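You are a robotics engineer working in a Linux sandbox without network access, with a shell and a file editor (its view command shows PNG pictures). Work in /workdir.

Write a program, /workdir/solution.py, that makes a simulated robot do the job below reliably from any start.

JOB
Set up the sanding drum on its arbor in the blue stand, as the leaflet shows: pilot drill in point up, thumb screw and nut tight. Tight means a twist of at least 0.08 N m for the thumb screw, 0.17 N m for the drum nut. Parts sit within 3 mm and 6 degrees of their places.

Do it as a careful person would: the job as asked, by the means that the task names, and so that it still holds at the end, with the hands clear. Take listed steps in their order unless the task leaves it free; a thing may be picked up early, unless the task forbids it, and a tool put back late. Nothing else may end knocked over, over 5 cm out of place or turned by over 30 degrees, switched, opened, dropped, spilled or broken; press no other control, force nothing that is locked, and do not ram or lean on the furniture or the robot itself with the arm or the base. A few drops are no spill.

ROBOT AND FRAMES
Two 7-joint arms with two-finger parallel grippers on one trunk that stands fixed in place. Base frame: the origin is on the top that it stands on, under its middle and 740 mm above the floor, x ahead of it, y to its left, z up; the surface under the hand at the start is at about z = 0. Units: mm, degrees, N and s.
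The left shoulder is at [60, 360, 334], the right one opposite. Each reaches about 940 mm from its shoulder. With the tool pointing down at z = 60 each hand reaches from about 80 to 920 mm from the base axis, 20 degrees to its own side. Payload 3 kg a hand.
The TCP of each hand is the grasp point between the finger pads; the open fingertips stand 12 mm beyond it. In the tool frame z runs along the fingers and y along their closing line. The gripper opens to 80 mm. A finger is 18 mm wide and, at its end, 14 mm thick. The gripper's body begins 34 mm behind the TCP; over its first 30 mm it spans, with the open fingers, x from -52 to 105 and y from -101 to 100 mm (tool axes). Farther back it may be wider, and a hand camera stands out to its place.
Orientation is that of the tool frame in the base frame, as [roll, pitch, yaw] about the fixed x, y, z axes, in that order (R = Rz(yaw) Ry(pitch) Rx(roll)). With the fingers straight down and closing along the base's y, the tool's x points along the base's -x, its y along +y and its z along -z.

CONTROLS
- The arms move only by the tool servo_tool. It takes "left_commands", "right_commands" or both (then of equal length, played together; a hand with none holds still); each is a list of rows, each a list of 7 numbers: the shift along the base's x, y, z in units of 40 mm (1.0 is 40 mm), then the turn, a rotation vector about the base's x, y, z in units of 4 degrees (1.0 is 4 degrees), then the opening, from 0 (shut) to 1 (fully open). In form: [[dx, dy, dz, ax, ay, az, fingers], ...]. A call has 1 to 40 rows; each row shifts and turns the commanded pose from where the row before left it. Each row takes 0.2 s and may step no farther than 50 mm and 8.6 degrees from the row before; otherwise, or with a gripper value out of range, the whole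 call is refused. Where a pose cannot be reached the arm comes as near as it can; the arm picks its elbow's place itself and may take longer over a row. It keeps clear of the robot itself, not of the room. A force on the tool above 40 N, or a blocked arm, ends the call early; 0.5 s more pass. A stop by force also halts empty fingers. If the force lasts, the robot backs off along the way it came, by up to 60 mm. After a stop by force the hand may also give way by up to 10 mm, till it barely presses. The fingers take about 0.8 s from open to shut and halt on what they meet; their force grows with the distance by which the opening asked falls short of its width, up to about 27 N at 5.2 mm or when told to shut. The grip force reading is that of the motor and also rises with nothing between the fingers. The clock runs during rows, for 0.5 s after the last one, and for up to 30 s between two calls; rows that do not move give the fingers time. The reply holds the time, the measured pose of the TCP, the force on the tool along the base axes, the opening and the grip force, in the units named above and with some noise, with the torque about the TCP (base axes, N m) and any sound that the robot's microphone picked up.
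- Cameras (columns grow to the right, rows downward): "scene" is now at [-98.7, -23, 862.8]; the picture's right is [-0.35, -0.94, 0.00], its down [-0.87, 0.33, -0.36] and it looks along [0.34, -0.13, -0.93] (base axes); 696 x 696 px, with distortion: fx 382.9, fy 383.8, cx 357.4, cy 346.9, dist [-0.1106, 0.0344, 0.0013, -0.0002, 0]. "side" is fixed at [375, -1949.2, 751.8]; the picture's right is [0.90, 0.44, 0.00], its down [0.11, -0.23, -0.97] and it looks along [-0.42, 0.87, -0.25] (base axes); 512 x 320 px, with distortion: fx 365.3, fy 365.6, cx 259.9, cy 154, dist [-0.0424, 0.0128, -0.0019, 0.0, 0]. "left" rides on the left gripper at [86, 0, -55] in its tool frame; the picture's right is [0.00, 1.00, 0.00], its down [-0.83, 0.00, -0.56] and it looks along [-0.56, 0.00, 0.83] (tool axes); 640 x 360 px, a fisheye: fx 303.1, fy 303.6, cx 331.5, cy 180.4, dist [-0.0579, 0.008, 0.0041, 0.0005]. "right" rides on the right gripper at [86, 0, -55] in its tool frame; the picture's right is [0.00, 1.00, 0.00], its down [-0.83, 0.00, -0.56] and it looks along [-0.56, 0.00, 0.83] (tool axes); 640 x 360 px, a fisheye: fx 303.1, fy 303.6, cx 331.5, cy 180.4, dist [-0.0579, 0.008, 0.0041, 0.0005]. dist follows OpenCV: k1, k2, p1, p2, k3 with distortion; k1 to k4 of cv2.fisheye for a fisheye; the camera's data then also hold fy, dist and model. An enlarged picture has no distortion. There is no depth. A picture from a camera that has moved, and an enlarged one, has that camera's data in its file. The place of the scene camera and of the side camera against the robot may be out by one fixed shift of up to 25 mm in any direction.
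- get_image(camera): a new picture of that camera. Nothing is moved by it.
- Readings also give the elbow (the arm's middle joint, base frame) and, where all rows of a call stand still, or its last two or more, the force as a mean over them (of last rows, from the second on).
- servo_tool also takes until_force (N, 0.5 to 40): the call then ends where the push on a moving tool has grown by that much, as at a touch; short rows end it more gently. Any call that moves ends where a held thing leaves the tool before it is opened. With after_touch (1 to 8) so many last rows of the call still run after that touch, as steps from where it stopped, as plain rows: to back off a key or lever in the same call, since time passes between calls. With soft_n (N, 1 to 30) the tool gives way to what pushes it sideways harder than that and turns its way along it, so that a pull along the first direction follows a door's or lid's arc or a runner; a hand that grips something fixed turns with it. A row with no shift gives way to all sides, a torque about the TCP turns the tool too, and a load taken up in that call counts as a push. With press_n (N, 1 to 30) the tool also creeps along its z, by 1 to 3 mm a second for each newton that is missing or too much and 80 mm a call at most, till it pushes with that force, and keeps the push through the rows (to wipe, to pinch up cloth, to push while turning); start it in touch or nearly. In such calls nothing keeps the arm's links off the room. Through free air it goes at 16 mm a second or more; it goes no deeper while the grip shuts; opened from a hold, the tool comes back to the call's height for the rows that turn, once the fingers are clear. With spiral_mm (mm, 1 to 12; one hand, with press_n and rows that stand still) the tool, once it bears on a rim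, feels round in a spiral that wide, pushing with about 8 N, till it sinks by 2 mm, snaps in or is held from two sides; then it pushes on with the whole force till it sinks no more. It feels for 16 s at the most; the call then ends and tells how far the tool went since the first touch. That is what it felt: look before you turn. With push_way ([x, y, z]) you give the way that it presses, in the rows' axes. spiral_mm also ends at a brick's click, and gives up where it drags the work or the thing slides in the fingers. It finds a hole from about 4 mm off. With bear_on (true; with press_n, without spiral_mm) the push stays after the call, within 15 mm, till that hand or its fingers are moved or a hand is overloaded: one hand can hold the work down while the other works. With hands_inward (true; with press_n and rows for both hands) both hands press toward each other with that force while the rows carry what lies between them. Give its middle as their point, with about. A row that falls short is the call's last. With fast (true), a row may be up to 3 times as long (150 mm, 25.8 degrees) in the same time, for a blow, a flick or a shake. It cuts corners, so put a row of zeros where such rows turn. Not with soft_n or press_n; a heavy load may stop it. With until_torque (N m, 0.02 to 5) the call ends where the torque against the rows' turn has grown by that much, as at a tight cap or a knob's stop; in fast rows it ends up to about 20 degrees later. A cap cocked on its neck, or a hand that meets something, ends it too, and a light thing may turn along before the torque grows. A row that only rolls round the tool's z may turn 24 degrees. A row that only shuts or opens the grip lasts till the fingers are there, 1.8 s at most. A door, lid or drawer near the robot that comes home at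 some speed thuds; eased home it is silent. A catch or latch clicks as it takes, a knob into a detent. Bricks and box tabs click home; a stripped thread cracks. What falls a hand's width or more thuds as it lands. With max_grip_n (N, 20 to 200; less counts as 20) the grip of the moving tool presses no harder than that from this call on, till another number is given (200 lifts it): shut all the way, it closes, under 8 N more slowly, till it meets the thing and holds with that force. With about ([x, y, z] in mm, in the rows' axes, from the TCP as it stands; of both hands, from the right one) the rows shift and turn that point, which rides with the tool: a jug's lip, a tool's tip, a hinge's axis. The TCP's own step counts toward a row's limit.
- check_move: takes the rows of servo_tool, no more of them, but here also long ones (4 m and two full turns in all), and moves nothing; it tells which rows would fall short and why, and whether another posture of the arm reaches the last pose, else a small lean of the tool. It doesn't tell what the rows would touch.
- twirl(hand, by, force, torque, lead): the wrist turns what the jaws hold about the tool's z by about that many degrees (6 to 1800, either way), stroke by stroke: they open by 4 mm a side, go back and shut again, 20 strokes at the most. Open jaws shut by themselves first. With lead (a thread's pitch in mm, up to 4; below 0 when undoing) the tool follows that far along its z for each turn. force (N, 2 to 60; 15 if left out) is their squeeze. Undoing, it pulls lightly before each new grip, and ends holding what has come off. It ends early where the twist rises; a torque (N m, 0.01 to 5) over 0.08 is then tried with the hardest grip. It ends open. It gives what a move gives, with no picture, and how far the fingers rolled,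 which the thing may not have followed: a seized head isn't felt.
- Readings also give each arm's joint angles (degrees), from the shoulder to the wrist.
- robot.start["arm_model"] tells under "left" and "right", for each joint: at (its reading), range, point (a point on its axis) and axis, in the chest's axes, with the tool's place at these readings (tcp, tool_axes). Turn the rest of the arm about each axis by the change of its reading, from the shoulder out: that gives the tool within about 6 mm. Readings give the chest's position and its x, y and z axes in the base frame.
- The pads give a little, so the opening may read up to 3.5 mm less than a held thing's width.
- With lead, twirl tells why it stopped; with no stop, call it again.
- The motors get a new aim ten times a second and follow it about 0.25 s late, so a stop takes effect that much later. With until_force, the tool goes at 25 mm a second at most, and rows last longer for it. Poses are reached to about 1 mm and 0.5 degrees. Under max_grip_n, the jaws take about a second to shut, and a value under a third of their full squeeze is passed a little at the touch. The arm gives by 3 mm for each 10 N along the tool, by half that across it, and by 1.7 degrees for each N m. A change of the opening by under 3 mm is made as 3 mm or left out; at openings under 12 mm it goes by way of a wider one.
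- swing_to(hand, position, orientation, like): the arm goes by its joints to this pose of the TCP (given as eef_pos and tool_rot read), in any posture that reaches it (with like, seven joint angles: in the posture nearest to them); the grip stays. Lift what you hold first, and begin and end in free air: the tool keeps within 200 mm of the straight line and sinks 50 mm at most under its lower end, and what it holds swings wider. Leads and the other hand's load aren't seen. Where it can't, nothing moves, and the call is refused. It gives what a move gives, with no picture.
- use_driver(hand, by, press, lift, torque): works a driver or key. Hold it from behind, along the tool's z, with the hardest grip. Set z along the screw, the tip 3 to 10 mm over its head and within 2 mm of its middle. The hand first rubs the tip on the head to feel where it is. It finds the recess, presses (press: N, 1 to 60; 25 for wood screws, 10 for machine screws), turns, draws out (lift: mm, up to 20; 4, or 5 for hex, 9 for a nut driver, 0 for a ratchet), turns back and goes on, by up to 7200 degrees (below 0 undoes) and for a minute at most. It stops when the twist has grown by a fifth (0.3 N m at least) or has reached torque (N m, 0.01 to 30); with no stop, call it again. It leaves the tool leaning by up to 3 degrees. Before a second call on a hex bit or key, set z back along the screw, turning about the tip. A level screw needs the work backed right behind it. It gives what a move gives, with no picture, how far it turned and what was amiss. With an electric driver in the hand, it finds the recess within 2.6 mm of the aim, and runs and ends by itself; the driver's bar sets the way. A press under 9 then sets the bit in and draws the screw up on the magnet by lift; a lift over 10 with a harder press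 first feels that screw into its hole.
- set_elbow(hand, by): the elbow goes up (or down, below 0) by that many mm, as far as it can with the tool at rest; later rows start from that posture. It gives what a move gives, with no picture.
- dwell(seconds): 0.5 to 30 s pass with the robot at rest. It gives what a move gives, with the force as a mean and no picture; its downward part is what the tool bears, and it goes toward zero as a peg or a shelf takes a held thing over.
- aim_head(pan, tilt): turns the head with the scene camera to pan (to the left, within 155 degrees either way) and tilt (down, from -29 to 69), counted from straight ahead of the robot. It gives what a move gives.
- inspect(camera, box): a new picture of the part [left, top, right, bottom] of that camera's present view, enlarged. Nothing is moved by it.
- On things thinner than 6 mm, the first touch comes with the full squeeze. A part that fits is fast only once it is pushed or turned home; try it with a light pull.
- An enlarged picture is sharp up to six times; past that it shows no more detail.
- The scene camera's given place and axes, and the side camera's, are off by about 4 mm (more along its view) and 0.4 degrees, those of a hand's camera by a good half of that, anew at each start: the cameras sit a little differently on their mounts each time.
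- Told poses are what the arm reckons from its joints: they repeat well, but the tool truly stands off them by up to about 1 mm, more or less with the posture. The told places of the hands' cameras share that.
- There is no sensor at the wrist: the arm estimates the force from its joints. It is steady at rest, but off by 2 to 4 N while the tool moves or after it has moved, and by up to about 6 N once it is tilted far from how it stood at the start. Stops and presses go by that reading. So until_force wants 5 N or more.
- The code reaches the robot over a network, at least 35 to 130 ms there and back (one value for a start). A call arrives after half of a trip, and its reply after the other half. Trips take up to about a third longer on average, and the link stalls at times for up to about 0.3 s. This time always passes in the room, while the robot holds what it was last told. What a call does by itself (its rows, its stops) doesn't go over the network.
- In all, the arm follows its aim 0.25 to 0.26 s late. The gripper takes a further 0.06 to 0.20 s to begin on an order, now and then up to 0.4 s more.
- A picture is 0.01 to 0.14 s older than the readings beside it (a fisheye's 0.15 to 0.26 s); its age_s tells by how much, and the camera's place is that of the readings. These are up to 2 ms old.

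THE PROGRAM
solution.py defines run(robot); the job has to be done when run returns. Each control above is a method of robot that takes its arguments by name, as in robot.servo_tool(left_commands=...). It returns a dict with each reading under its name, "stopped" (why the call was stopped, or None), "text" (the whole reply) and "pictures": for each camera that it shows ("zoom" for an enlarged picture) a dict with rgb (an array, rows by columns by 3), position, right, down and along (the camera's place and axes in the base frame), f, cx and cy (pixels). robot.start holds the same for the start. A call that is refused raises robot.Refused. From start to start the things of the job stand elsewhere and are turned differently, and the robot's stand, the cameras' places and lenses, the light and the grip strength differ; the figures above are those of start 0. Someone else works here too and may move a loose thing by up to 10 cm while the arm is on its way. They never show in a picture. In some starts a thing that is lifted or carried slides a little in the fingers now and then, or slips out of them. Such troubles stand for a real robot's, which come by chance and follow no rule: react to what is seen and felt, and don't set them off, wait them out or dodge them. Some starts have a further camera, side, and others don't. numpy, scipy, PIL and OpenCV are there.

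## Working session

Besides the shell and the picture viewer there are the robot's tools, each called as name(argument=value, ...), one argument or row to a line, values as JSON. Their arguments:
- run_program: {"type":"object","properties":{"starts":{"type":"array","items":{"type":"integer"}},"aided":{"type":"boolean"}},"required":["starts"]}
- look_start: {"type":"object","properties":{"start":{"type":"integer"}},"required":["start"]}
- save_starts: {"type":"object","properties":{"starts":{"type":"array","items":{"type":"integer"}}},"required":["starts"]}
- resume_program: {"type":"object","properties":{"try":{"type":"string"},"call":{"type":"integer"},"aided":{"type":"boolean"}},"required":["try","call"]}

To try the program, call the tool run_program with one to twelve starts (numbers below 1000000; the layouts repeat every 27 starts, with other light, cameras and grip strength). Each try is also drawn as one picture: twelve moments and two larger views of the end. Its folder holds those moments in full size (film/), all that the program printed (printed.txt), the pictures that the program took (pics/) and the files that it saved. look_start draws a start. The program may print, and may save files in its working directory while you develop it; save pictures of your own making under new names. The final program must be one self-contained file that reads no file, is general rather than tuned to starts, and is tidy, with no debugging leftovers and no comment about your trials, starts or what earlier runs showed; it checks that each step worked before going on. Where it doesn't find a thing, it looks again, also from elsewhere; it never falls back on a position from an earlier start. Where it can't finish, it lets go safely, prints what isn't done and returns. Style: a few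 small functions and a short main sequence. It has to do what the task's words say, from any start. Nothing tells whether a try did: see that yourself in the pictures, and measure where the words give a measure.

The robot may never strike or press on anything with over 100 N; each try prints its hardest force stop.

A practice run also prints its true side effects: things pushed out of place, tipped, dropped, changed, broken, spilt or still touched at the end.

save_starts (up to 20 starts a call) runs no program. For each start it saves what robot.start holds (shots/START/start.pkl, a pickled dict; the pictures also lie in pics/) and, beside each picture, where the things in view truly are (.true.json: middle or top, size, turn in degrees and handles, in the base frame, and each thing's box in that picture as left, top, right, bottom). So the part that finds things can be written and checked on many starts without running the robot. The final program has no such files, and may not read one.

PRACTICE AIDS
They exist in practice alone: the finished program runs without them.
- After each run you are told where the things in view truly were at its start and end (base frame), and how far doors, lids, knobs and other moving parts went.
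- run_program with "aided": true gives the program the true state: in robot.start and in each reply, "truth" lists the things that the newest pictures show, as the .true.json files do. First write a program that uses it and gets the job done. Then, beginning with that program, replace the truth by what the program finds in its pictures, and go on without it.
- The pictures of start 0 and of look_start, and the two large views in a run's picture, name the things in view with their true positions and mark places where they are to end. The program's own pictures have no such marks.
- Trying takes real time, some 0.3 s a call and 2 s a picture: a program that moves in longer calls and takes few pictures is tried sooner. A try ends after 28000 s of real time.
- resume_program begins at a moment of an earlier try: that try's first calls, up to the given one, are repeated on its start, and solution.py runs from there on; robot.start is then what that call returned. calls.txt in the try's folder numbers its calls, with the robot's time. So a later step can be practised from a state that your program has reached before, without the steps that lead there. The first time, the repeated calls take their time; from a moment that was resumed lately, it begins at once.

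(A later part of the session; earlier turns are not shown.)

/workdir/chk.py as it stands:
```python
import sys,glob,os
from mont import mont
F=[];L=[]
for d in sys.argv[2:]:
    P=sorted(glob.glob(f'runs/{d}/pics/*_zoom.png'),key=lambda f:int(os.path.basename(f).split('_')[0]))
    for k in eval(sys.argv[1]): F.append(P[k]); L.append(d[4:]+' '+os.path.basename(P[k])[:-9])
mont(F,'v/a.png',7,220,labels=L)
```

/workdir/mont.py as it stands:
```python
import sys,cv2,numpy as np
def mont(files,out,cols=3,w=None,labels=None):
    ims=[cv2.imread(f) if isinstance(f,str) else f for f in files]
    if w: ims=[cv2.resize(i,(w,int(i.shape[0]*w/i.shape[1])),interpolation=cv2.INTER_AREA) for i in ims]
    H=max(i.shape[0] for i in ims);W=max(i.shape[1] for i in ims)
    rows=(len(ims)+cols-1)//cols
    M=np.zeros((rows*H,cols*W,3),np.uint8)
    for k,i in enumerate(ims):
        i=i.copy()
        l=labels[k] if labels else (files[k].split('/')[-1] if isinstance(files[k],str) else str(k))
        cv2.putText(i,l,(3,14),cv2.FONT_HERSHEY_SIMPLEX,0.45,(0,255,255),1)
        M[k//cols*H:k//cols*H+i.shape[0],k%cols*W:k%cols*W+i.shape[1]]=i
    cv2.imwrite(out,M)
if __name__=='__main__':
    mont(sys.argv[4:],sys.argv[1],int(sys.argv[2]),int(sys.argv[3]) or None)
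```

run_program(
  starts=[122,123,124,125,126,127,128],
)

```text
start 122: the program ran to its end; ended at 1643 s after 800 calls; force stops 3, the hardest at 54 N; side effects: none; picture: runs/060_start122/film.png
truly, at the start (base frame, mm): sanding arbor middle [154.0, 114.0, 55.0], turned -36.0 degrees; pilot drill middle [255.0, 110.0, 59.0], turned 90.0 degrees; wide washer middle [466.0, 123.0, 2.0], turned 87.0 degrees; rubber ring middle [172.0, -294.0, 6.0], turned -23.0 degrees; rubber ring middle [250.0, -232.0, 6.0], turned 26.0 degrees; rubber ring middle [308.0, -303.0, 6.0], turned -135.0 degrees; sanding sleeve middle [153.0, -72.0, 18.0], turned 130.0 degrees; brass washer middle [340.0, -147.0, 6.0], turned 81.0 degrees; thumb screw middle [255.0, 60.0, 34.0], turned 90.0 degrees; drum nut middle [178.0, -220.0, 6.0], turned 134.0 degrees; leaflet middle [549.0, -148.0, 133.0], turned -80.0 degrees; spur plate middle [392.0, 340.0, 14.0], turned -90.0 degrees
truly, at the end (base frame, mm): sanding arbor middle [305.0, -85.0, 110.0], turned -93.0 degrees; wide washer middle [305.0, -85.0, 115.0], turned 83.0 degrees; rubber ring middle [305.0, -85.0, 147.0], turned -40.0 degrees; rubber ring middle [305.0, -85.0, 123.0], turned 21.0 degrees; rubber ring middle [305.0, -85.0, 135.0], turned -144.0 degrees; sanding sleeve middle [305.0, -86.0, 135.0], turned 175.0 degrees; brass washer middle [305.0, -85.0, 154.0], turned 77.0 degrees; thumb screw middle [304.0, -101.0, 97.0], turned -3.0 degrees; drum nut middle [305.0, -85.0, 161.0], turned 79.0 degrees; pin link middle [215.0, 810.0, 29.0], turned -90.0 degrees; leaflet middle [549.0, -148.0, 133.0], turned -80.0 degrees; bush link middle [305.0, 810.0, 17.0], turned -90.0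 degrees
Trying again: stopped in row 4 (right hand): the held thing left the tool; the commanded pose is now the measured one
The sanding drum is set up.

start 123: the program ran to its end; ended at 1230 s after 628 calls; force stops 0; side effects: none; picture: runs/060_start123/film.png
truly, at the start (base frame, mm): sanding arbor middle [440.0, -114.0, 55.0], turned 4.0 degrees; pilot drill middle [305.0, 60.0, 59.0], turned 90.0 degrees; wide washer middle [433.0, 110.0, 14.0], turned 86.0 degrees; rubber ring middle [427.0, -400.0, 6.0], turned 105.0 degrees; rubber ring middle [283.0, -331.0, 6.0], turned -159.0 degrees; rubber ring middle [503.0, 58.0, 6.0], turned 172.0 degrees; sanding sleeve middle [264.0, -252.0, 18.0], turned -153.0 degrees; brass washer middle [397.0, -277.0, 2.0], turned -59.0 degrees; thumb screw middle [305.0, 10.0, 34.0], turned 90.0 degrees; drum nut middle [313.0, -57.0, 6.0], turned 110.0 degrees; leaflet middle [643.0, -164.0, 133.0], turned -88.0 degrees; spur plate middle [442.0, 290.0, 14.0], turned -90.0 degrees; inner plate middle [355.0, 290.0, 14.0], turned -90.0 degrees
truly, at the end (base frame, mm): sanding arbor middle [355.0, -135.0, 110.0], turned -91.0 degrees; pilot drill middle [355.0, -134.0, 144.0], turned 69.0 degrees; wide washer middle [355.0, -135.0, 115.0], turned 80.0 degrees; rubber ring middle [355.0, -135.0, 135.0], turned 104.0 degrees; rubber ring middle [355.0, -135.0, 147.0], turned -161.0 degrees; rubber ring middle [355.0, -135.0, 123.0], turned -89.0 degrees; sanding sleeve middle [355.0, -135.0, 135.0], turned -158.0 degrees; brass washer middle [355.0, -135.0, 154.0], turned -60.0 degrees; thumb screw middle [355.0, -150.0, 97.0], turned 4.0 degrees; drum nut middle [355.0, -135.0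, 161.0], turned 36.0 degrees; leaflet middle [643.0, -164.0, 133.0], turned -88.0 degrees
The sanding drum is set up.

start 124: the program ran to its end; ended at 1304 s after 661 calls; force stops 0; side effects: none; picture: runs/060_start124/film.png
truly, at the start (base frame, mm): sanding arbor middle [268.0, 199.0, 55.0], turned 16.0 degrees; pilot drill middle [305.0, 110.0, 59.0], turned 90.0 degrees; wide washer middle [423.0, 194.0, 10.0], turned 112.0 degrees; rubber ring middle [412.0, -183.0, 6.0], turned -82.0 degrees; rubber ring middle [373.0, 44.0, 6.0], turned -103.0 degrees; rubber ring middle [226.0, 21.0, 6.0], turned 54.0 degrees; sanding sleeve middle [464.0, -338.0, 18.0], turned 50.0 degrees; brass washer middle [501.0, 31.0, 2.0], turned -144.0 degrees; thumb screw middle [305.0, 60.0, 34.0], turned 90.0 degrees; drum nut middle [247.0, -92.0, 6.0], turned -143.0 degrees; leaflet middle [639.0, -85.0, 133.0], turned -90.0 degrees; spur plate middle [442.0, 340.0, 14.0], turned -90.0 degrees; inner plate middle [355.0, 340.0, 14.0], turned -90.0 degrees; lock collar middle [465.0, 467.0, 6.0], turned 90.0 degrees; inner plate middle [280.0, 340.0, 14.0], turned -90.0 degrees; leaflet middle [639.0, 575.0, 133.0], turned -90.0 degrees
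truly, at the end (base frame, mm): sanding arbor middle [355.0, -85.0, 110.0], turned -90.0 degrees; pilot drill middle [355.0, -85.0, 144.0], turned 97.0 degrees; wide washer middle [355.0, -85.0, 115.0], turned 111.0 degrees; rubber ring middle [355.0, -85.0, 135.0], turned -85.0 degrees; rubber ring middle [355.0, -85.0, 123.0], turned -101.0 degrees; rubber ring middle [355.0, -85.0, 147.0], turned 50.0 degrees; sanding sleeve middle [355.0, -85.0, 135.0], turned 45.0 degrees; brass washer middle [355.0, -85.0, 154.0], turned -163.0 degrees; thumb screw middle [355.0, -101.0, 97.0], turned 0.0 degrees; drum nut middle [355.0, -85.0, 161.0], turned -161.0 degrees; pin link middle [265.0, 810.0, 29.0], turned -90.0 degrees; chain roller middle [250.0, 671.0, 13.0], turned 90.0 degrees; chain roller middle [250.0, 607.0, 13.0], turned 90.0 degrees
Trying again: stopped in row 5 (right hand): the held thing left the tool; the commanded pose is now the measured one
The sanding drum is set up.

start 125: the program ran to its end; ended at 1408 s after 733 calls; force stops 3, the hardest at 40 N; side effects: none; picture: runs/060_start125/film.png
truly, at the start (base frame, mm): sanding arbor middle [478.0, -157.0, 55.0], turned -51.0 degrees; pilot drill middle [305.0, 60.0, 59.0], turned 90.0 degrees; wide washer middle [376.0, 32.0, 2.0], turned 98.0 degrees; rubber ring middle [456.0, -84.0, 6.0], turned 34.0 degrees; rubber ring middle [364.0, -335.0, 6.0], turned 28.0 degrees; rubber ring middle [129.0, -61.0, 6.0], turned 18.0 degrees; sanding sleeve middle [254.0, -251.0, 18.0], turned 14.0 degrees; brass washer middle [242.0, -56.0, 2.0], turned -11.0 degrees; thumb screw middle [305.0, 10.0, 34.0], turned 90.0 degrees; drum nut middle [350.0, -440.0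, 6.0], turned -121.0 degrees; leaflet middle [634.0, -97.0, 133.0], turned -91.0 degrees; spur plate middle [442.0, 290.0, 14.0], turned -90.0 degrees
truly, at the end (base frame, mm): sanding arbor middle [355.0, -135.0, 110.0], turned -90.0 degrees; pilot drill middle [355.0, -135.0, 144.0], turned 111.0 degrees; wide washer middle [355.0, -135.0, 115.0], turned 8.0 degrees; rubber ring middle [355.0, -135.0, 135.0], turned 53.0 degrees; rubber ring middle [355.0, -135.0, 147.0], turned 43.0 degrees; sanding sleeve middle [355.0, -135.0, 135.0], turned 20.0 degrees; brass washer middle [355.0, -135.0, 154.0], turned -3.0 degrees; thumb screw middle [355.0, -150.0, 97.0], turned 0.0 degrees; drum nut middle [355.0, -135.0, 161.0], turned -154.0 degrees; pin link middle [265.0, 760.0, 29.0], turned -90.0 degrees; chain roller middle [250.0, 621.0, 13.0], turned 90.0 degrees
Trying again: stopped in row 4 (right hand): the held thing left the tool; the commanded pose is now the measured one
Trying again: stopped in row 5 (right hand): the held thing left the tool; the commanded pose is now the measured one
The sanding drum is set up.

start 126: the program ran to its end; ended at 1338 s after 660 calls; force stops 2, the hardest at 40 N; side effects: none; picture: runs/060_start126/film.png
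truly, at the start (base frame, mm): sanding arbor middle [374.0, -28.0, 55.0], turned -136.0 degrees; pilot drill middle [305.0, 60.0, 59.0], turned 90.0 degrees; wide washer middle [389.0, 148.0, 2.0], turned 98.0 degrees; rubber ring middle [340.0, -380.0, 6.0], turned -119.0 degrees; rubber ring middle [478.0, -124.0, 6.0], turned -166.0 degrees; rubber ring middle [312.0, -225.0, 6.0], turned -114.0 degrees; sanding sleeve middle [213.0, -192.0, 18.0], turned 30.0 degrees; brass washer middle [285.0, -105.0, 2.0], turned -117.0 degrees; thumb screw middle [305.0, 10.0, 34.0], turned 90.0 degrees; drum nut middle [418.0, -292.0, 6.0], turned -76.0 degrees; leaflet middle [645.0, -98.0, 133.0], turned -91.0 degrees; spur plate middle [442.0, 290.0, 14.0], turned -90.0 degrees; inner plate middle [355.0, 290.0, 14.0], turned -90.0 degrees; lock collar middle [465.0, 417.0, 6.0], turned 90.0 degrees; inner plate middle [280.0, 290.0, 14.0], turned -90.0 degrees
truly, at the end (base frame, mm): sanding arbor middle [355.0, -135.0, 110.0], turned -91.0 degrees; pilot drill middle [355.0, -135.0, 144.0], turned 57.0 degrees; wide washer middle [355.0, -135.0, 116.0], turned -140.0 degrees; rubber ring middle [355.0, -135.0, 135.0], turned -95.0 degrees; rubber ring middle [355.0, -134.0, 123.0], turned -154.0 degrees; rubber ring middle [355.0, -134.0, 147.0], turned -82.0 degrees; sanding sleeve middle [356.0, -134.0, 135.0], turned 35.0 degrees; brass washer middle [355.0, -134.0, 154.0], turned -77.0 degrees; thumb screw middle [355.0, -150.0, 97.0], turned -1.0 degrees; drum nut middle [355.0, -135.0, 161.0], turned -142.0 degrees; pin link middle [265.0, 760.0, 29.0], turned -90.0 degrees
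Trying again: the wide washer has moved
The sanding drum is set up.

start 127: the program ran to its end; ended at 1187 s after 606 calls; force stops 0; side effects: none; picture: runs/060_start127/film.png
truly, at the start (base frame, mm): sanding arbor middle [553.0, 153.0, 55.0], turned -39.0 degrees; pilot drill middle [305.0, 60.0, 59.0], turned 90.0 degrees; wide washer middle [490.0, 85.0, 2.0], turned 90.0 degrees; rubber ring middle [262.0, -259.0, 6.0], turned 58.0 degrees; rubber ring middle [233.0, -164.0, 6.0], turned 135.0 degrees; rubber ring middle [463.0, -178.0, 6.0], turned -123.0 degrees; sanding sleeve middle [272.0, -381.0, 18.0], turned -135.0 degrees; brass washer middle [203.0, 23.0, 2.0], turned -56.0 degrees; thumb screw middle [305.0, 10.0, 34.0], turned 90.0 degrees; drum nut middle [397.0, -319.0, 6.0], turned -77.0 degrees; leaflet middle [625.0, -216.0, 133.0], turned -95.0 degrees; spur plate middle [442.0, 290.0, 14.0], turned -90.0 degrees; inner plate middle [355.0, 290.0, 14.0], turned -90.0 degrees; lock collar middle [465.0, 417.0, 6.0], turned 90.0 degrees; inner plate middle [280.0, 290.0, 14.0], turned -90.0 degrees
truly, at the end (base frame, mm): sanding arbor middle [355.0, -135.0, 110.0], turned -96.0 degrees; pilot drill middle [355.0, -135.0, 144.0], turned 115.0 degrees; wide washer middle [355.0, -135.0, 115.0], turned 72.0 degrees; rubber ring middle [355.0, -135.0, 147.0], turned 47.0 degrees; rubber ring middle [355.0, -135.0, 123.0], turned -129.0 degrees; sanding sleeve middle [355.0, -135.0, 135.0], turned -168.0 degrees; brass washer middle [355.0, -135.0, 154.0], turned -81.0 degrees; thumb screw middle [353.0, -151.0, 97.0], turned -6.0 degrees; drum nut middle [355.0, -135.0, 161.0], turned -106.0 degrees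; leaflet middle [625.0, -216.0, 133.0], turned -95.0 degrees; pin link middle [265.0, 760.0, 29.0], turned -90.0 degrees
Trying again: the rubber ring does not go into its place
The sanding drum is set up.

start 128: the program ran to its end; ended at 1214 s after 628 calls; force stops 2, the hardest at 40 N; side effects: none; picture: runs/060_start128/film.png
truly, at the start (base frame, mm): sanding arbor middle [345.0, 235.0, 55.0], turned -142.0 degrees; wide washer middle [329.0, 35.0, 2.0], turned 113.0 degrees; rubber ring middle [364.0, -223.0, 6.0], turned -85.0 degrees; rubber ring middle [410.0, -317.0, 6.0], turned -39.0 degrees; rubber ring middle [437.0, 26.0, 6.0], turned -11.0 degrees; sanding sleeve middle [192.0, 8.0, 18.0], turned 159.0 degrees; brass washer middle [505.0, 177.0, 2.0], turned 101.0 degrees; thumb screw middle [255.0, 60.0, 34.0], turned 90.0 degrees; drum nut middle [254.0, -298.0, 6.0], turned 86.0 degrees; leaflet middle [590.0, -95.0, 133.0], turned -92.0 degrees; spur plate middle [392.0, 340.0, 14.0], turned -90.0 degrees; inner plate middle [305.0, 340.0, 14.0], turned -90.0 degrees; lock collar middle [415.0, 467.0, 6.0], turned 90.0 degrees; leaflet middle [589.0, 575.0, 133.0], turned -90.0 degrees
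truly, at the end (base frame, mm): sanding arbor middle [305.0, -85.0, 110.0], turned -92.0 degrees; wide washer middle [305.0, -85.0, 115.0], turned 119.0 degrees; rubber ring middle [305.0, -85.0, 135.0], turned -78.0 degrees; rubber ring middle [305.0, -85.0, 147.0], turned -31.0 degrees; rubber ring middle [305.0, -85.0, 123.0], turned -13.0 degrees; sanding sleeve middle [304.0, -85.0, 135.0], turned 157.0 degrees; brass washer middle [305.0, -85.0, 154.0], turned 107.0 degrees; thumb screw middle [305.0, -101.0, 97.0], turned -2.0 degrees; bush link middle [305.0, 810.0, 17.0], turned -90.0 degrees
The sanding drum is set up.
```

```bash
cd /workdir; python3 chk.py "[-4,-2,-1]" 060_start122 060_start123 060_start124 060_start125 060_start126 060_start127 060_start128; tail -n 22 runs/060_start127/calls.txt | tr '\n' ';'
```

```text
585 1154.5 s servo_tool;586 1154.5 s inspect;587 1157.3 s servo_tool;588 1157.3 s inspect;589 1159.0 s servo_tool;590 1163.7 s swing_to;591 1166.0 s servo_tool;592 1167.3 s servo_tool;593 1167.3 s inspect;594 1168.7 s servo_tool;595 1169.8 s servo_tool;596 1172.2 s servo_tool;597 1173.8 s servo_tool;598 1173.8 s inspect;599 1175.2 s servo_tool;600 1176.4 s servo_tool;601 1177.5 s servo_tool;602 1178.7 s servo_tool;603 1180.5 s servo_tool;604 1182.2 s servo_tool;605 1182.3 s inspect;606 1186.8 s servo_tool;
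```

View /workdir/v/a.png

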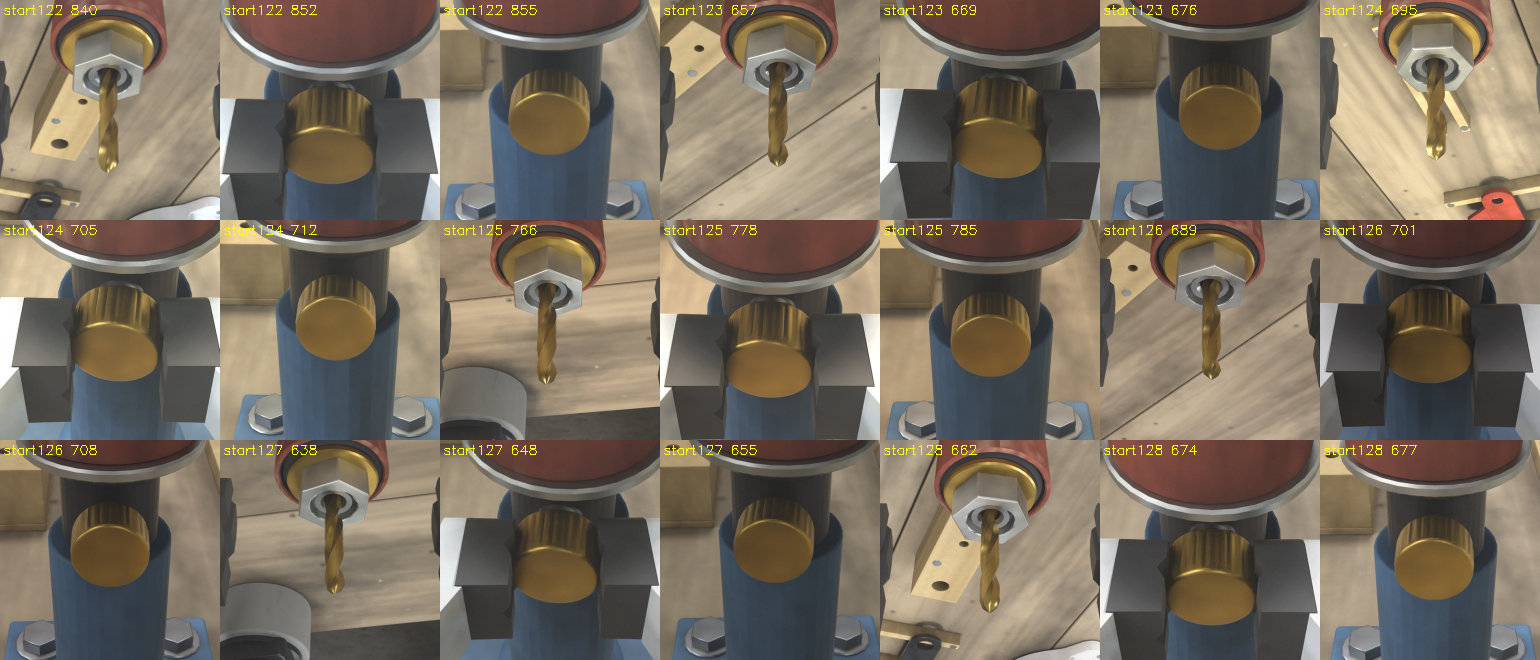

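```bash
cd /workdir && cmp solution.py frozen/k3_final.py && echo same && ls runs | tail -8 && grep -n "def centre_arbor" -A75 src/f_steps.py
```

```text
same
059_start121
060_start122
060_start123
060_start124
060_start125
060_start126
060_start127
060_start128
327:def centre_arbor(bench):
328-    """Tightening the nut leaves the arbor at one end of its play in the socket; a grip on the thumb screw turns it back."""
329-    hand, held, goal = bench.hand, held_at(SCREW, 0, 0), goal_of(bench, SCREW, 0)[0]
330-    take_hold(bench, goal, held)
331-    hand.settle(*tool_for(held, goal))
332-    let_go(bench)
333-    seen = fit(goal, [hand.look(goal.at(19), 24)], [0, 1, 0.3, 0, 0, 0], goal.R)
334-    log('centred', seen, (seen.p - goal.p) @ goal.R)
335-    if abs((seen.p - goal.p) @ goal.R[:, 1]) > 1.2:
336-        raise Failed("the arbor stands askew in its socket")
337-
338-
339-def insist(step, bench):
340-    """Does a step, and tries it anew after a mishap."""
341-    for tries_left in range(7, -1, -1):
342-        try:
343-            return step(bench)
344-        except Failed as failure:
345-            if not tries_left:
346-                raise
347-            print("Trying again:", failure)
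348-            back_off(bench)
349-
350-
351-def park_left(robot):
352-    """Takes the left hand out of the right one's way."""
353-    p, R = pose_in(robot.start, "left")
354-    robot.servo_tool(left_commands=rows_through([(p, R), *line((p, R), (np.array([400.0, 330, 400]), R))], FULL_OPENING))
355-    swing(robot, "left", np.array([130.0, 800, 400]), down(80), [-80, -10, 0, 125, 0, 65, 0])
356-
357-
358-def run(robot):
359-    park_left(robot)
360-    bench = Bench(Hand(robot))
361-    try:
362-        bench.hand.move(np.array([400, bench.hand.p[1], 380]))
363-        insist(clear_the_stand, bench)
364-        for shape, seat in STEPS:
365-            mount(bench, shape, seat)
366-        insist(centre_arbor, bench)
367-        print("The sanding drum is set up.")
368-    except (Failed, robot.Refused) as failure:
369-        back_off(bench)
370-        print(f"Stopped: {failure}. Not done:", ", ".join(shape.name for shape in PARTS[len(bench.mounted):]) or "centring the arbor")
371-    with suppress(Failed, robot.Refused):
372-        bench.go(*bench.overhead(np.array([400, -450, 0]), down(0)))
```

```bash
cd /workdir && ls runs/060_start127 runs/060_start127/pics | head -60; cat runs/060_start127/printed.txt; grep -n "def find_stand" -A60 src/*.py | head -150; grep -n "def goal_of" -A25 src/f_steps.py
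```

```text
runs/060_start127:
calls.txt
film
film.png
pics
printed.txt
solution.py

runs/060_start127/pics:
000_left.json
000_left.png
000_right.json
000_right.png
000_scene.json
000_scene.png
000_side.json
000_side.png
005_right.json
005_right.png
009_zoom.json
009_zoom.png
010_zoom.json
010_zoom.png
012_zoom.json
012_zoom.png
013_zoom.json
013_zoom.png
015_zoom.json
015_zoom.png
016_zoom.json
016_zoom.png
019_zoom.json
019_zoom.png
020_zoom.json
020_zoom.png
022_zoom.json
022_zoom.png
023_zoom.json
023_zoom.png
025_zoom.json
025_zoom.png
026_zoom.json
026_zoom.png
029_zoom.json
029_zoom.png
031_zoom.json
031_zoom.png
034_zoom.json
034_zoom.png
036_zoom.json
036_zoom.png
041_zoom.json
041_zoom.png
046_zoom.json
046_zoom.png
049_zoom.json
049_zoom.png
051_zoom.json
051_zoom.png
054_zoom.json
Trying again: the rubber ring does not go into its place
The sanding drum is set up.
src/d_bench.py:192:    def find_stand(self, survey):
src/d_bench.py-193-        """Finds the stand, and learns from six views of it how the camera sits on its mount."""
src/d_bench.py-194-        for stand in sorted(survey.rated(survey.search(STAND)), key=lambda thing: -thing.match)[:2]:
src/d_bench.py-195-            top, views = at_height(stand.p, STAND.height), []
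src/d_bench.py-196-            lean = np.interp(norm(at_height(top, 0) - SHOULDER), (190, 250), (35, 20))
src/d_bench.py-197-            for roll, distance in ((-100, 70), (-100, 150), (0, 150), (0, 70), (100, 70), (100, 150)):
src/d_bench.py-198-                R = down(bearing(top - SHOULDER), lean) @ turn(Z, roll)
src/d_bench.py-199-                self.go(top - distance * R[:, 2], R)
src/d_bench.py-200-                views.append(self.hand.look(top, 26))
src/d_bench.py-201-            stand = max((fit(Thing(STAND, at_height(top, 0), turn(Z, yaw)), views[:1], [3, 3, 3, 0, 0, 8]) for yaw in (-110, -90, -70)),
src/d_bench.py-202-                        key=lambda thing: thing.match)
src/d_bench.py-203-            stands = [fit(Thing(STAND, at_height(top, 0), stand.R), [view], [3, 3, 3, 0, 0, 2]) for view in views]
src/d_bench.py-204-            log('stands', [round(one.match, 2) for one in stands], bearing(stand.R[:, 0]))
src/d_bench.py-205-            if np.median([one.match for one in stands]) > 0.3:
src/d_bench.py-206-                self.hand.mount, place = camera_mount(views, stands)
src/d_bench.py-207-                self.stand = Thing(STAND, place, turn(Z, np.median([wrap(bearing(one.R[:, 0]) + 90, 60) for one in stands]) - 90))
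src/d_bench.py-208-                log('stand', self.stand, self.hand.mount)
src/d_bench.py-209-                return
src/d_bench.py-210-        raise Failed("the stand was not found")
src/d_bench.py-211-
src/d_bench.py-212-    def find_parts(self, survey):
src/d_bench.py-213-        found = [refit(thing, survey.showing(thing)) for thing in self.loose if thing.shape is not DRILL]
src/d_bench.py-214-        self.loose = []
src/d_bench.py-215-        for shape in filter(self.lacks, FLOORS):
src/d_bench.py-216-            found += survey.rated(filter(self.is_likely, survey.search(shape)))
src/d_bench.py-217-        self.adopt(found)
src/d_bench.py-218-        for screw in self.all(SCREW) * self.lacks(DRILL):
src/d_bench.py-219-            self.find_drill(screw)
src/d_bench.py-220-        for shape in filter(self.lacks, RESTS if self.first_survey else ()):
src/d_bench.py-221-            guesses = list(filter(self.is_likely, survey.fallen(shape, self.first_survey)))
src/d_bench.py-222-            self.adopt(survey.rated(thing for thing in guesses if thing.match > 0.6 * guesses[0].match))
src/d_bench.py-223-
src/d_bench.py-224-    def is_likely(self, thing):
src/d_bench.py-225-        """Whether a part could be there: near its place in the block, or round the stand; a fallen one on the bench or the block."""
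src/d_bench.py-226-        to_fixed, to_block, to_bolt = (norm((points[points[:, 2] < 40] - thing.middle)[:, :2]).min(initial=99)
src/d_bench.py-227-                                       for points in (self.fixed, self.block, self.stand.p + BOLTS @ self.stand.R.T))
src/d_bench.py-228-        if thing.fallen and thing.shape in RESTS:
src/d_bench.py-229-            fits = thing.lowest < 22 or to_block < 5
src/d_bench.py-230-        else:
src/d_bench.py-231-            fits = thing.p[2] > -6 and norm(thing.p - self.homes.get(thing.shape, thing.p)) < 110
src/d_bench.py-232-        return fits and to_fixed > 10 and (to_bolt > 6 or thing.shape is not NUT) and (abs(thing.middle - self.stand.p) < 430).all()
src/d_bench.py-233-
src/d_bench.py-234-    def adopt(self, found):
src/d_bench.py-235-        """Takes the best of the things found for the parts that are lacking."""
src/d_bench.py-236-        for thing in sorted(filter(self.is_likely, found), key=lambda thing: -thing.match):
src/d_bench.py-237-            rivals = [other for other in self.loose if other.shape is not BRASS_WASHER or thing.shape is not RING] + [self.stand]
src/d_bench.py-238-            rivals = rivals * (not thing.fallen) + [one for one in self.decoys if (one.shape, one.fallen) == (thing.shape, thing.fallen)]
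src/d_bench.py-239-            vacant = all(norm((thing.middle - other.middle)[:2]) > 12 for other in rivals)
src/d_bench.py-240-            least = 0.3 if thing.fallen else 0.68 if thing.shape is SCREW and self.homes else 0.45
src/d_bench.py-241-            if vacant and thing.match > least and self.lacks(thing.shape):
src/d_bench.py-242-                self.loose.append(levelled(thing, 3.5, 7))
src/d_bench.py-243-                for height in range(0, int(thing.shape.height) if thing.fallen else 1, 4):
src/d_bench.py-244-                    self.low = self.low[norm((self.low - thing.at(height))[:, :2]) > thing.shape.radius + 5]
src/d_bench.py-245-                log('found', thing)
src/d_bench.py-246-
src/d_bench.py-247-    def find_drill(self, screw):
src/d_bench.py-248-        """The drill stands in the same block as the thumb screw, and hardly shows from above."""
src/d_bench.py-249-        around, wary = np.mgrid[-75:76:10, -75:76:10].reshape(2, -1).T, self.imagine(without=())
src/d_bench.py-250-        wary.block = columns(screw.p[:2] + around[norm(around) < 75], 112)
src/d_bench.py-251-        self.adopt([drill_near(screw.p, wary.views(at_height(screw.p, 65), 90, slope=50))])
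src/d_bench.py-252-        for drill in self.all(DRILL):
43:def goal_of(bench, shape, seat):
44-    """Where a part belongs, what holds it there, and how far along its axis it is clear of that."""
45-    if shape is ARBOR:
46-        return Thing(ARBOR, bench.stand.at(ARBOR_SEAT), bench.stand.R), bench.stand, 36
47-    spindle = Thing(SPINDLE, at_height(bench.mounted[0].p, ARBOR_SEAT), bench.stand.R)
48-    if shape is SCREW:
49-        return Thing(SCREW, side_hole(spindle).at(3), side_hole(spindle).R), side_hole(spindle), 18
50-    return Thing(shape, spindle.at(seat)), spindle, 110 if shape is DRILL else DRILL_POINT + 4 - seat
51-
52-
53-def deepest(held, goal, holder):
54-    """How far over its goal the fingers have to leave a part, so that they stay clear of the stand and the drill's point."""
55-    if held.shape in (ARBOR, DRILL, SCREW):
56-        return 2.5 if held.shape is SCREW else -1.5
57-    upright = -held.R[2, 2]
58-    return max(holder.at(DRILL_POINT)[2] - (33 - 3 * np.sqrt(max(1 - upright ** 2, 0)) + held.p[2]) / upright - goal.p[2], 0)
59-
60-
61-def spin_costs(shape):
62-    """The arbor goes in six ways; one that is not the right one has to be made up for later."""
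63-    return np.where(YAWS % 60, np.inf, 8 * abs(wrap(YAWS)) / 60) if shape is ARBOR else 0
64-
65-
66-def plan(bench, thing, goal):
67-    """The best safe hold for taking the thing to its goal, or None; and its cost."""
68-    held, cost = plan_grip(bench, thing, goal, spin_costs(thing.shape), STROKE.get(thing.shape, 0))
```

```bash
cd /workdir && cat src/f_steps.py
```

```text
# ---------------------------------------------------------------- the job

# The leaflet's steps: each part, and its height over the arbor's lower end.
STEPS = [(ARBOR, 0), (DRILL, 34), (SCREW, 42), (WIDE_WASHER, 58.5), (RING, 61.5), (RING, 73.5), (RING, 85.5), (SLEEVE, 61.5),
         (BRASS_WASHER, 97.5), (NUT, 100.5)]
ARBOR_SEAT, HOLE_HEIGHT, DRILL_POINT = 55, 42, 144
STACKED = WIDE_WASHER, RING, SLEEVE, BRASS_WASHER
STROKE, SCREW_TWIST = {SCREW: 40, NUT: 80}, 0.08


def side_hole(arbor, yaw=0):
    return Thing(SIDE_HOLE, arbor.at(HOLE_HEIGHT), arbor.R @ turn(Z, yaw) @ turn(Y, 90))


def hole_contrast(hole, view):
    """How much brighter the lower half of the ring round the hole is than both the hole and the hub."""
    if not view.shows(hole.at(13), 60) or abs(wrap(bearing(hole.R[:, 2]) - bearing(view.origin - hole.p))) > 52:
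        return np.nan
    angle = np.radians(np.arange(-100, 101, 5))
    arcs = [np.c_[r * np.cos(a), r * np.sin(a), np.sqrt(out ** 2 - (r * np.sin(a)) ** 2)]
            for r, a, out in ((4.1, angle, 13.6), (1.2, angle, 13), (7, 0.7 * angle, 13))]
    points = np.array(arcs)[:, None] + np.outer([-0.7, 0.2, 1.1], X)[:, None]
    u, v = np.moveaxis(view.pixels(hole.p + points @ hole.R.T).round().astype(int), -1, 0)
    ring, core, hub = colours(view.rgb[v, u])[..., 0]
    return np.minimum(ring - [core, hub], 0.45).mean(-1).min(0).max()


def turn_to_hole(bench, arbor, side=None):
    """Looks round the arbor for its side hole and turns its x axis there, or else to the side least seen; tells which."""
    views, contrast = [], np.zeros(180)
    while len(views) < 5 and contrast.max() < 0.2:
        views.append(bench.view(arbor.at(HOLE_HEIGHT), 28, views, apart=75, slope=35, side=None if views else side))
        seen = fit(arbor, views[-1:], [0.7, 0.7, 0, 0, 0, 0])
        contrast = np.fmax(contrast, [hole_contrast(side_hole(seen, yaw), views[-1]) for yaw in range(0, 360, 2)])
        log('hole', contrast.max(), wrap(2 * contrast.argmax() + bearing(arbor.R[:, 0])), seen)
    sights = np.array([arbor.R @ turn(Z, yaw) @ (X + Z / 2) for yaw in range(0, 360, 2)])
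    unseen = np.min([angle_between(sights, view.origin - arbor.at(HOLE_HEIGHT)) for view in views], 0)
    clear = contrast.max() >= 0.2
    arbor.R = arbor.spun(2 * gaussian_filter1d(contrast ** 3 if clear else contrast + unseen / 200, 4, mode="wrap").argmax()).R
    return clear


def goal_of(bench, shape, seat):
    """Where a part belongs, what holds it there, and how far along its axis it is clear of that."""
    if shape is ARBOR:
        return Thing(ARBOR, bench.stand.at(ARBOR_SEAT), bench.stand.R), bench.stand, 36
    spindle = Thing(SPINDLE, at_height(bench.mounted[0].p, ARBOR_SEAT), bench.stand.R)
    if shape is SCREW:
        return Thing(SCREW, side_hole(spindle).at(3), side_hole(spindle).R), side_hole(spindle), 18
    return Thing(shape, spindle.at(seat)), spindle, 110 if shape is DRILL else DRILL_POINT + 4 - seat


def deepest(held, goal, holder):
    """How far over its goal the fingers have to leave a part, so that they stay clear of the stand and the drill's point."""
    if held.shape in (ARBOR, DRILL, SCREW):
        return 2.5 if held.shape is SCREW else -1.5
    upright = -held.R[2, 2]
    return max(holder.at(DRILL_POINT)[2] - (33 - 3 * np.sqrt(max(1 - upright ** 2, 0)) + held.p[2]) / upright - goal.p[2], 0)


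def spin_costs(shape):
    """The arbor goes in six ways; one that is not the right one has to be made up for later."""
    return np.where(YAWS % 60, np.inf, 8 * abs(wrap(YAWS)) / 60) if shape is ARBOR else 0


def plan(bench, thing, goal):
    """The best safe hold for taking the thing to its goal, or None; and its cost."""
    held, cost = plan_grip(bench, thing, goal, spin_costs(thing.shape), STROKE.get(thing.shape, 0))
    return (held, cost) if cost < LAST_RESORT else (None, np.inf)


def clear_the_stand(bench):
    """Finds the parts, and sets aside those that would be hard to get at with the arbor and the drill in the stand."""
    bench.survey()
    for thing in [thing for thing in bench.loose if thing.shape not in (ARBOR, *IN_BLOCK)]:
        now, later = (bench.imagine(without=[other for other in bench.loose if other is not thing]) for _ in range(2))
        later.mounted = [Thing(DRUM, bench.stand.at(ARBOR_SEAT))]
        cost = plan(later, thing, Thing(thing.shape, bench.stand.at(160)))[1]
        if cost > 13 and cost > 5 + plan_grip(now, thing)[1] and thing in bench.loose:
            uncover(bench, thing)
            for other in neighbours(bench, thing)[:3]:
                if plan_grip(bench, thing)[1] > LAST_RESORT:
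                    set_aside(bench, other)
            set_aside(bench, thing)


def neighbours(bench, thing, *others):
    """The parts that could be moved out of the way of these things, the nearest first."""
    parts = [part for part in bench.loose if part is not thing and part.shape not in IN_BLOCK]
    return sorted(parts, key=lambda part: min(norm(part.p - one.p) for one in (thing, *others)))


def covers(bench, thing):
    """The parts that lie on a thing."""
    return [other for other in bench.loose if (other.p[2], other.shape.height) > (thing.p[2], thing.shape.height)
            and not thing.fallen and norm((other.p - thing.p)[:2]) < other.shape.radius + thing.shape.radius - 4]


def uncover(bench, thing):
    for cover in covers(bench, thing):
        set_aside(bench, cover)
    return thing


def choose(bench, goal):
    """The loose part for the goal that lies freest; if there is none, it may be under another, or at the goal already."""
    if bench.all(goal.shape):
        return uncover(bench, min(bench.all(goal.shape), key=lambda one: len(covers(bench, one)) - one.match))
    for thing in [thing for thing in bench.loose if thing.shape.height < 5 < thing.p[2] and goal.shape.height < 15]:
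        set_aside(bench, thing)
    bench.decoys, bench.placed = [], goal
    raise Failed(f"no {goal.shape.name} was found")


def make_room(bench, thing, goal):
    """Sets aside the part that keeps the hand from the thing or its goal, or else the thing itself, for a better hold."""
    others = neighbours(bench, thing, goal)
    for other in others:
        if plan(bench.imagine(without=[other]), thing, goal)[0]:
            return set_aside(bench, other)
    set_aside(bench, max(others, key=lambda one: one.shape.height) if thing.shape in IN_BLOCK else thing)


def fetch(bench, goal):
    """Picks up the part that belongs at the goal, and returns the goal turned to suit the hand."""
    for _ in range(5):
        thing = choose(bench, goal)
        if thing.fallen:
            set_aside(bench, thing)
            continue
        if thing.p[2] < 40:
            examine(bench, thing)
            if goal.shape is ARBOR:
                bench.hole_seen = turn_to_hole(bench, thing)
        held, _ = plan(bench, thing, goal)
        if held:
            pick(bench, thing, held)
            risks = place_risks(bench, bench.hand.held, goal, STROKE.get(goal.shape, 0)) + spin_costs(goal.shape)
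            log('place risks', risks.min(), YAWS[risks.argmin()], (risks < 99).sum())
            if risks.min() < LAST_RESORT and is_square(bench.hand) and abs(bench.hand.held.R[1, 2]) < 0.08:
                return goal.spun(YAWS[risks.argmin()])
            put_down(bench)
        else:
            make_room(bench, thing, goal)
    raise Failed(f"there is no room to take the {goal.shape.name} to its place")


def aim(bench, goal, holder, height):
    """Lines the held thing up so high over its goal, going by a last look at it and at the holder; returns the true goal."""
    hand = bench.hand
    bench.go(*lookout(hand.held, goal, height + 8))
    check_hold(hand)
    seen = fit(holder, [hand.look(holder.at(holder.shape.height), 12 + holder.shape.radius)], [1.2, 1.2, 0, 0, 0, 0], holder.R)
    log('holder', seen, seen.p - holder.p)
    if seen.match > 0.18:
        goal = goal.moved(seen.p - holder.p)
    hand.move(*tool_for(hand.held, goal, height + 8), rest=0)
    hand.settle(*tool_for(hand.held, goal, height))
    return goal


def put_in(bench, place, holder, clear):
    """Fetches a part and slides it to its place, with a new aim if it catches early; returns the goal as the hand sees it."""
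    hand, shape, goal = bench.hand, place.shape, fetch(bench, place)
    twists = [sign * angle for angle in range(5, 31, 5) for sign in (1, -1) if shape is ARBOR]
    for _ in range(3):
        aimed = aim(bench, goal, holder, clear)
        bench.placed = goal
        if shape in (*STACKED, NUT):
            mouth = tool_for(hand.held, aimed, (shape.height if shape is SLEEVE else holder.at(SPINDLE.height)[2] - goal.p[2]) + 2)
            if hand.feel_to(*mouth) < 2:
                hand.settle(*mouth)
        if slide_in(hand, aimed, deepest(hand.held, aimed, holder), {ARBOR: 8, DRILL: 40, SCREW: 4, NUT: 9}.get(shape, 6), twists):
            return aimed
        if is_threaded(bench):
            break
        hand.feel_to(hand.p + (clear - gap_to(hand, aimed)) * aimed.R[:, 2])
        bench.placed = None
    raise Failed(f"the {shape.name} does not go into its place")


def press_down(bench, holder):
    """Pushes a part that has caught on the spindle down with both fingertips, and rubs it round so that it slips on."""
    hand, goal = bench.hand, Thing(FINGERTIPS, holder.at(90))
    costs = np.array([place_risks(bench, held_at(FINGERTIPS, 0, lean), goal) + abs(lean) / 4 for lean in LEANS])
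    lean, yaw = np.unravel_index(costs.argmin(), costs.shape)
    tips, goal = held_at(FINGERTIPS, 0, LEANS[lean]), goal.spun(YAWS[yaw])
    hand.opening = opening_for(FINGERTIPS)
    bench.go(*tool_for(tips, goal, 75))
    hand.settle(*tool_for(tips, goal, 60))
    p, R = tool_for(tips, goal, deepest(tips, goal, holder))
    if (short := hand.feel_to(p, R)) > 3:
        log('pressed', hand.p, short)
        radii = np.interp(range(40), (0, 24, 36, 39), (1, 4.5, 4.5, 0))
        hand.play([(p + (short - 2) * Z + radius * turn(Z, 30 * k)[0], R) for k, radius in enumerate(radii)], rest=0)
        log('rubbed', hand.p)
        hand.feel_to(p, R, force=20)
    log('pressed', hand.p)
    hand.move(*tool_for(tips, goal, 75), step=15)


def take_again(bench, goal, holder):
    """Takes hold of a part that is on its way into place, and pushes it on; returns the goal turned to suit the hand."""
    caught = bench.placed
    height = max((caught.p - goal.p) @ goal.R[:, 2], deepest(held_at(goal.shape, 0, 0), goal, holder))
    thing = Thing(goal.shape, goal.at(height), goal.R @ turn(Z, bearing(caught.R[:, 0] @ goal.R)), caught.match)
    held, _ = plan_grip(bench.imagine(without=bench.assembly()), thing, thing, np.where(YAWS, np.inf, 0), STROKE.get(goal.shape, 0))
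    if not held:
        raise Failed(f"the {goal.shape.name} cannot be gripped again")
    take_hold(bench, thing, held)
    goal = Thing(goal.shape, goal.p, (bench.hand.R @ bench.hand.held.R))
    slide_in(bench.hand, goal, deepest(bench.hand.held, goal, holder), 9)
    return goal


def screw_home(bench, goal, lowest):
    """Turns the held thing clockwise, stroke by stroke and pushing lightly, until it is tight.

    The knob then slips between the pads, and half of its twist is still there to be read when the wrist has come to rest.
    The nut's corners force the pads apart, which takes twice the twist that it needs."""
    hand, shape, height = bench.hand, goal.shape, gap_to(bench.hand, goal)
    free = place_risks(bench, hand.held, goal) < 9
    back, forth = (10 * sign * max(np.argmin([*np.roll(free, -(sign < 0))[::sign][:10], False]) - 1, 3) for sign in (1, -1))

    def arc(first, last, height):
        angles = np.linspace(first, last, int(abs(last - first) / 7.5) + 2)
        return [tool_for(hand.held, goal.spun(angle), height) for angle in angles]
    bench.follow(arc(0, back, height))
    start, turned, twists = back, 0, []
    for stroke in range(70):
        end = forth + 10 * (stroke % 4 if shape is NUT else 0)
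        poses = arc(start, end, height)
        hand.play([0], rest=0, max_grip_n=40 if shape is NUT else 200)
        square = is_square(hand)
        stopped = hand.play([*arc(start, end, height - 1.5)[:-1], poses[-1]], start=poses[0], rest=0)
        loaded, forced = hand.torque, square and not is_square(hand)
        log('width', square, hand.width)
        hand.grip(opening_for(shape) - 3)
        if stopped:
            hand.settle(*poses[0])
            continue
        turned, twists = turned + start - end, [*twists, (loaded - hand.torque) @ goal.R[:, 2]]
        log('stroke', stroke, start, end, 'twist', twists[-1], forced, hand.held.moved(hand.p, hand.R).p - goal.p)
        if forced if shape is NUT else turned > 1800 and 2 * np.mean(twists[-8:]) > SCREW_TWIST:
            return True
        start = end + max((back - end) // 60, 1) * 60 - 20 * (stroke % 3) * (not square) if shape is NUT else back
        height = max(height - 0.5, lowest)
        bench.follow(arc(end, start, height), start=poses[-1], rest=0)
    raise Failed(f"the {shape.name} does not get tight")


def look_for(bench, goal, clear):
    """Looks from two sides for the part at its goal or on its way there; None if it is not there."""
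    shape, axis, goal = goal.shape, goal.R[:, 2], goal.spun(bearing(bench.placed.R[:, 0] @ goal.R))
    if shape is DRILL:
        thing, heights = Thing(DRILL_END, goal.p), np.zeros(1)
    else:
        thing, heights = goal, np.arange(-14 if shape is RING else -4, clear, 0.5)
    middle = thing.at(min(heights.mean(), 15) + thing.shape.outside[:, 1].mean())
    views = bench.views(middle, 18 + thing.shape.size, slope=35)
    tries = []
    for one in [thing.spun(angle) for angle in (range(0, 60, 10) if shape is NUT else [0])]:
        rating = sum(agreement(one, view, 0.4, 1)[0](np.pad(np.outer(heights, axis), [(0, 0), (0, 3)])) for view in views)
        tries.append((rating.max(), one.moved(heights[rating.argmax()] * axis)))
    seen = fit(max(tries, key=lambda one: one[0])[1], views, [0.7, 0.7, 0.7 * (shape is not DRILL), 0.7, 0.7, 3 * (shape is NUT)], goal.R)
    log('confirm', seen, (seen.p - goal.p) @ goal.R)
    if seen.match > {DRILL: 0.13, RING: 0.18}.get(shape, 0.35) and (seen.p - goal.p) @ axis > -4:
        return seen


def faces_right(bench, arbor):
    """Whether the seated arbor's side hole faces the hand that is to turn the thumb screw; else its x axis tells where it may be."""
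    def sixths():
        return round(bearing(arbor.R[:, 0] @ bench.stand.R) / 60)
    turned = sixths()
    if turned == 0:
        clear = turn_to_hole(bench, arbor, bench.stand.R[:, 0])
        turned = sixths() if clear else 0 if bench.hole_seen else sixths() or 2
        bench.hole_seen |= clear
    arbor.R = bench.stand.R @ turn(Z, 60 * turned)
    return turned == 0


def is_home(thing, place, holder):
    """Whether a part is in its place, or so far down the spindle that the next ones will push it there."""
    sunk = thing.shape in STACKED and thing.at(thing.shape.height)[2] < holder.at(102)[2]
    return sunk or (thing.p - place.p) @ place.R[:, 2] < (2 if thing.shape is SCREW else 3)


def check_place(bench, place, holder, clear):
    """The part as it is seen at or near its place, or None; one that may hang on the spindle is pushed down first."""
    seen = look_for(bench, place, clear)
    if place.shape in STACKED and not (seen and is_home(seen, place, holder)) or place.shape is NUT and not seen:
        press_down(bench, holder)
        seen = look_for(bench, place, clear)
    return seen


def mount(bench, shape, seat):
    """One step of the leaflet, checked by looking, and tried anew after each mishap."""
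    place, holder, clear = goal_of(bench, shape, seat)
    bench.tried, lost, tight = [], False, False
    for _ in range(14):
        try:
            if bench.placed:
                bench.placed = check_place(bench, place, holder, clear)
                lost = not bench.placed
            if bench.placed and is_home(bench.placed, place, holder) and (tight or shape not in STROKE):
                if shape is not ARBOR or faces_right(bench, bench.placed):
                    bench.mounted, bench.placed = [*bench.mounted, bench.placed], None
                    return
                bench.loose, bench.placed = [*bench.loose, bench.placed], None
            if lost:
                bench.survey()
                lost = False
            if not (bench.placed and shape in STACKED):
                goal = take_again(bench, place, holder) if bench.placed else put_in(bench, place, holder, clear)
                tight = shape in STROKE and screw_home(bench, goal, deepest(bench.hand.held, goal, holder))
                let_go(bench)
        except Failed as failure:
            print("Trying again:", failure)
            back_off(bench)
            lost = not bench.placed
    raise Failed(f"the {shape.name} could not be mounted")


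def centre_arbor(bench):
    """Tightening the nut leaves the arbor at one end of its play in the socket; a grip on the thumb screw turns it back."""
    hand, held, goal = bench.hand, held_at(SCREW, 0, 0), goal_of(bench, SCREW, 0)[0]
    take_hold(bench, goal, held)
    hand.settle(*tool_for(held, goal))
    let_go(bench)
    seen = fit(goal, [hand.look(goal.at(19), 24)], [0, 1, 0.3, 0, 0, 0], goal.R)
    log('centred', seen, (seen.p - goal.p) @ goal.R)
    if abs((seen.p - goal.p) @ goal.R[:, 1]) > 1.2:
        raise Failed("the arbor stands askew in its socket")


def insist(step, bench):
    """Does a step, and tries it anew after a mishap."""
    for tries_left in range(7, -1, -1):
        try:
            return step(bench)
        except Failed as failure:
            if not tries_left:
                raise
            print("Trying again:", failure)
            back_off(bench)


def park_left(robot):
    """Takes the left hand out of the right one's way."""
    p, R = pose_in(robot.start, "left")
    robot.servo_tool(left_commands=rows_through([(p, R), *line((p, R), (np.array([400.0, 330, 400]), R))], FULL_OPENING))
    swing(robot, "left", np.array([130.0, 800, 400]), down(80), [-80, -10, 0, 125, 0, 65, 0])


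def run(robot):
    park_left(robot)
    bench = Bench(Hand(robot))
    try:
        bench.hand.move(np.array([400, bench.hand.p[1], 380]))
        insist(clear_the_stand, bench)
        for shape, seat in STEPS:
            mount(bench, shape, seat)
        insist(centre_arbor, bench)
        print("The sanding drum is set up.")
    except (Failed, robot.Refused) as failure:
        back_off(bench)
        print(f"Stopped: {failure}. Not done:", ", ".join(shape.name for shape in PARTS[len(bench.mounted):]) or "centring the arbor")
    with suppress(Failed, robot.Refused):
        bench.go(*bench.overhead(np.array([400, -450, 0]), down(0)))
```

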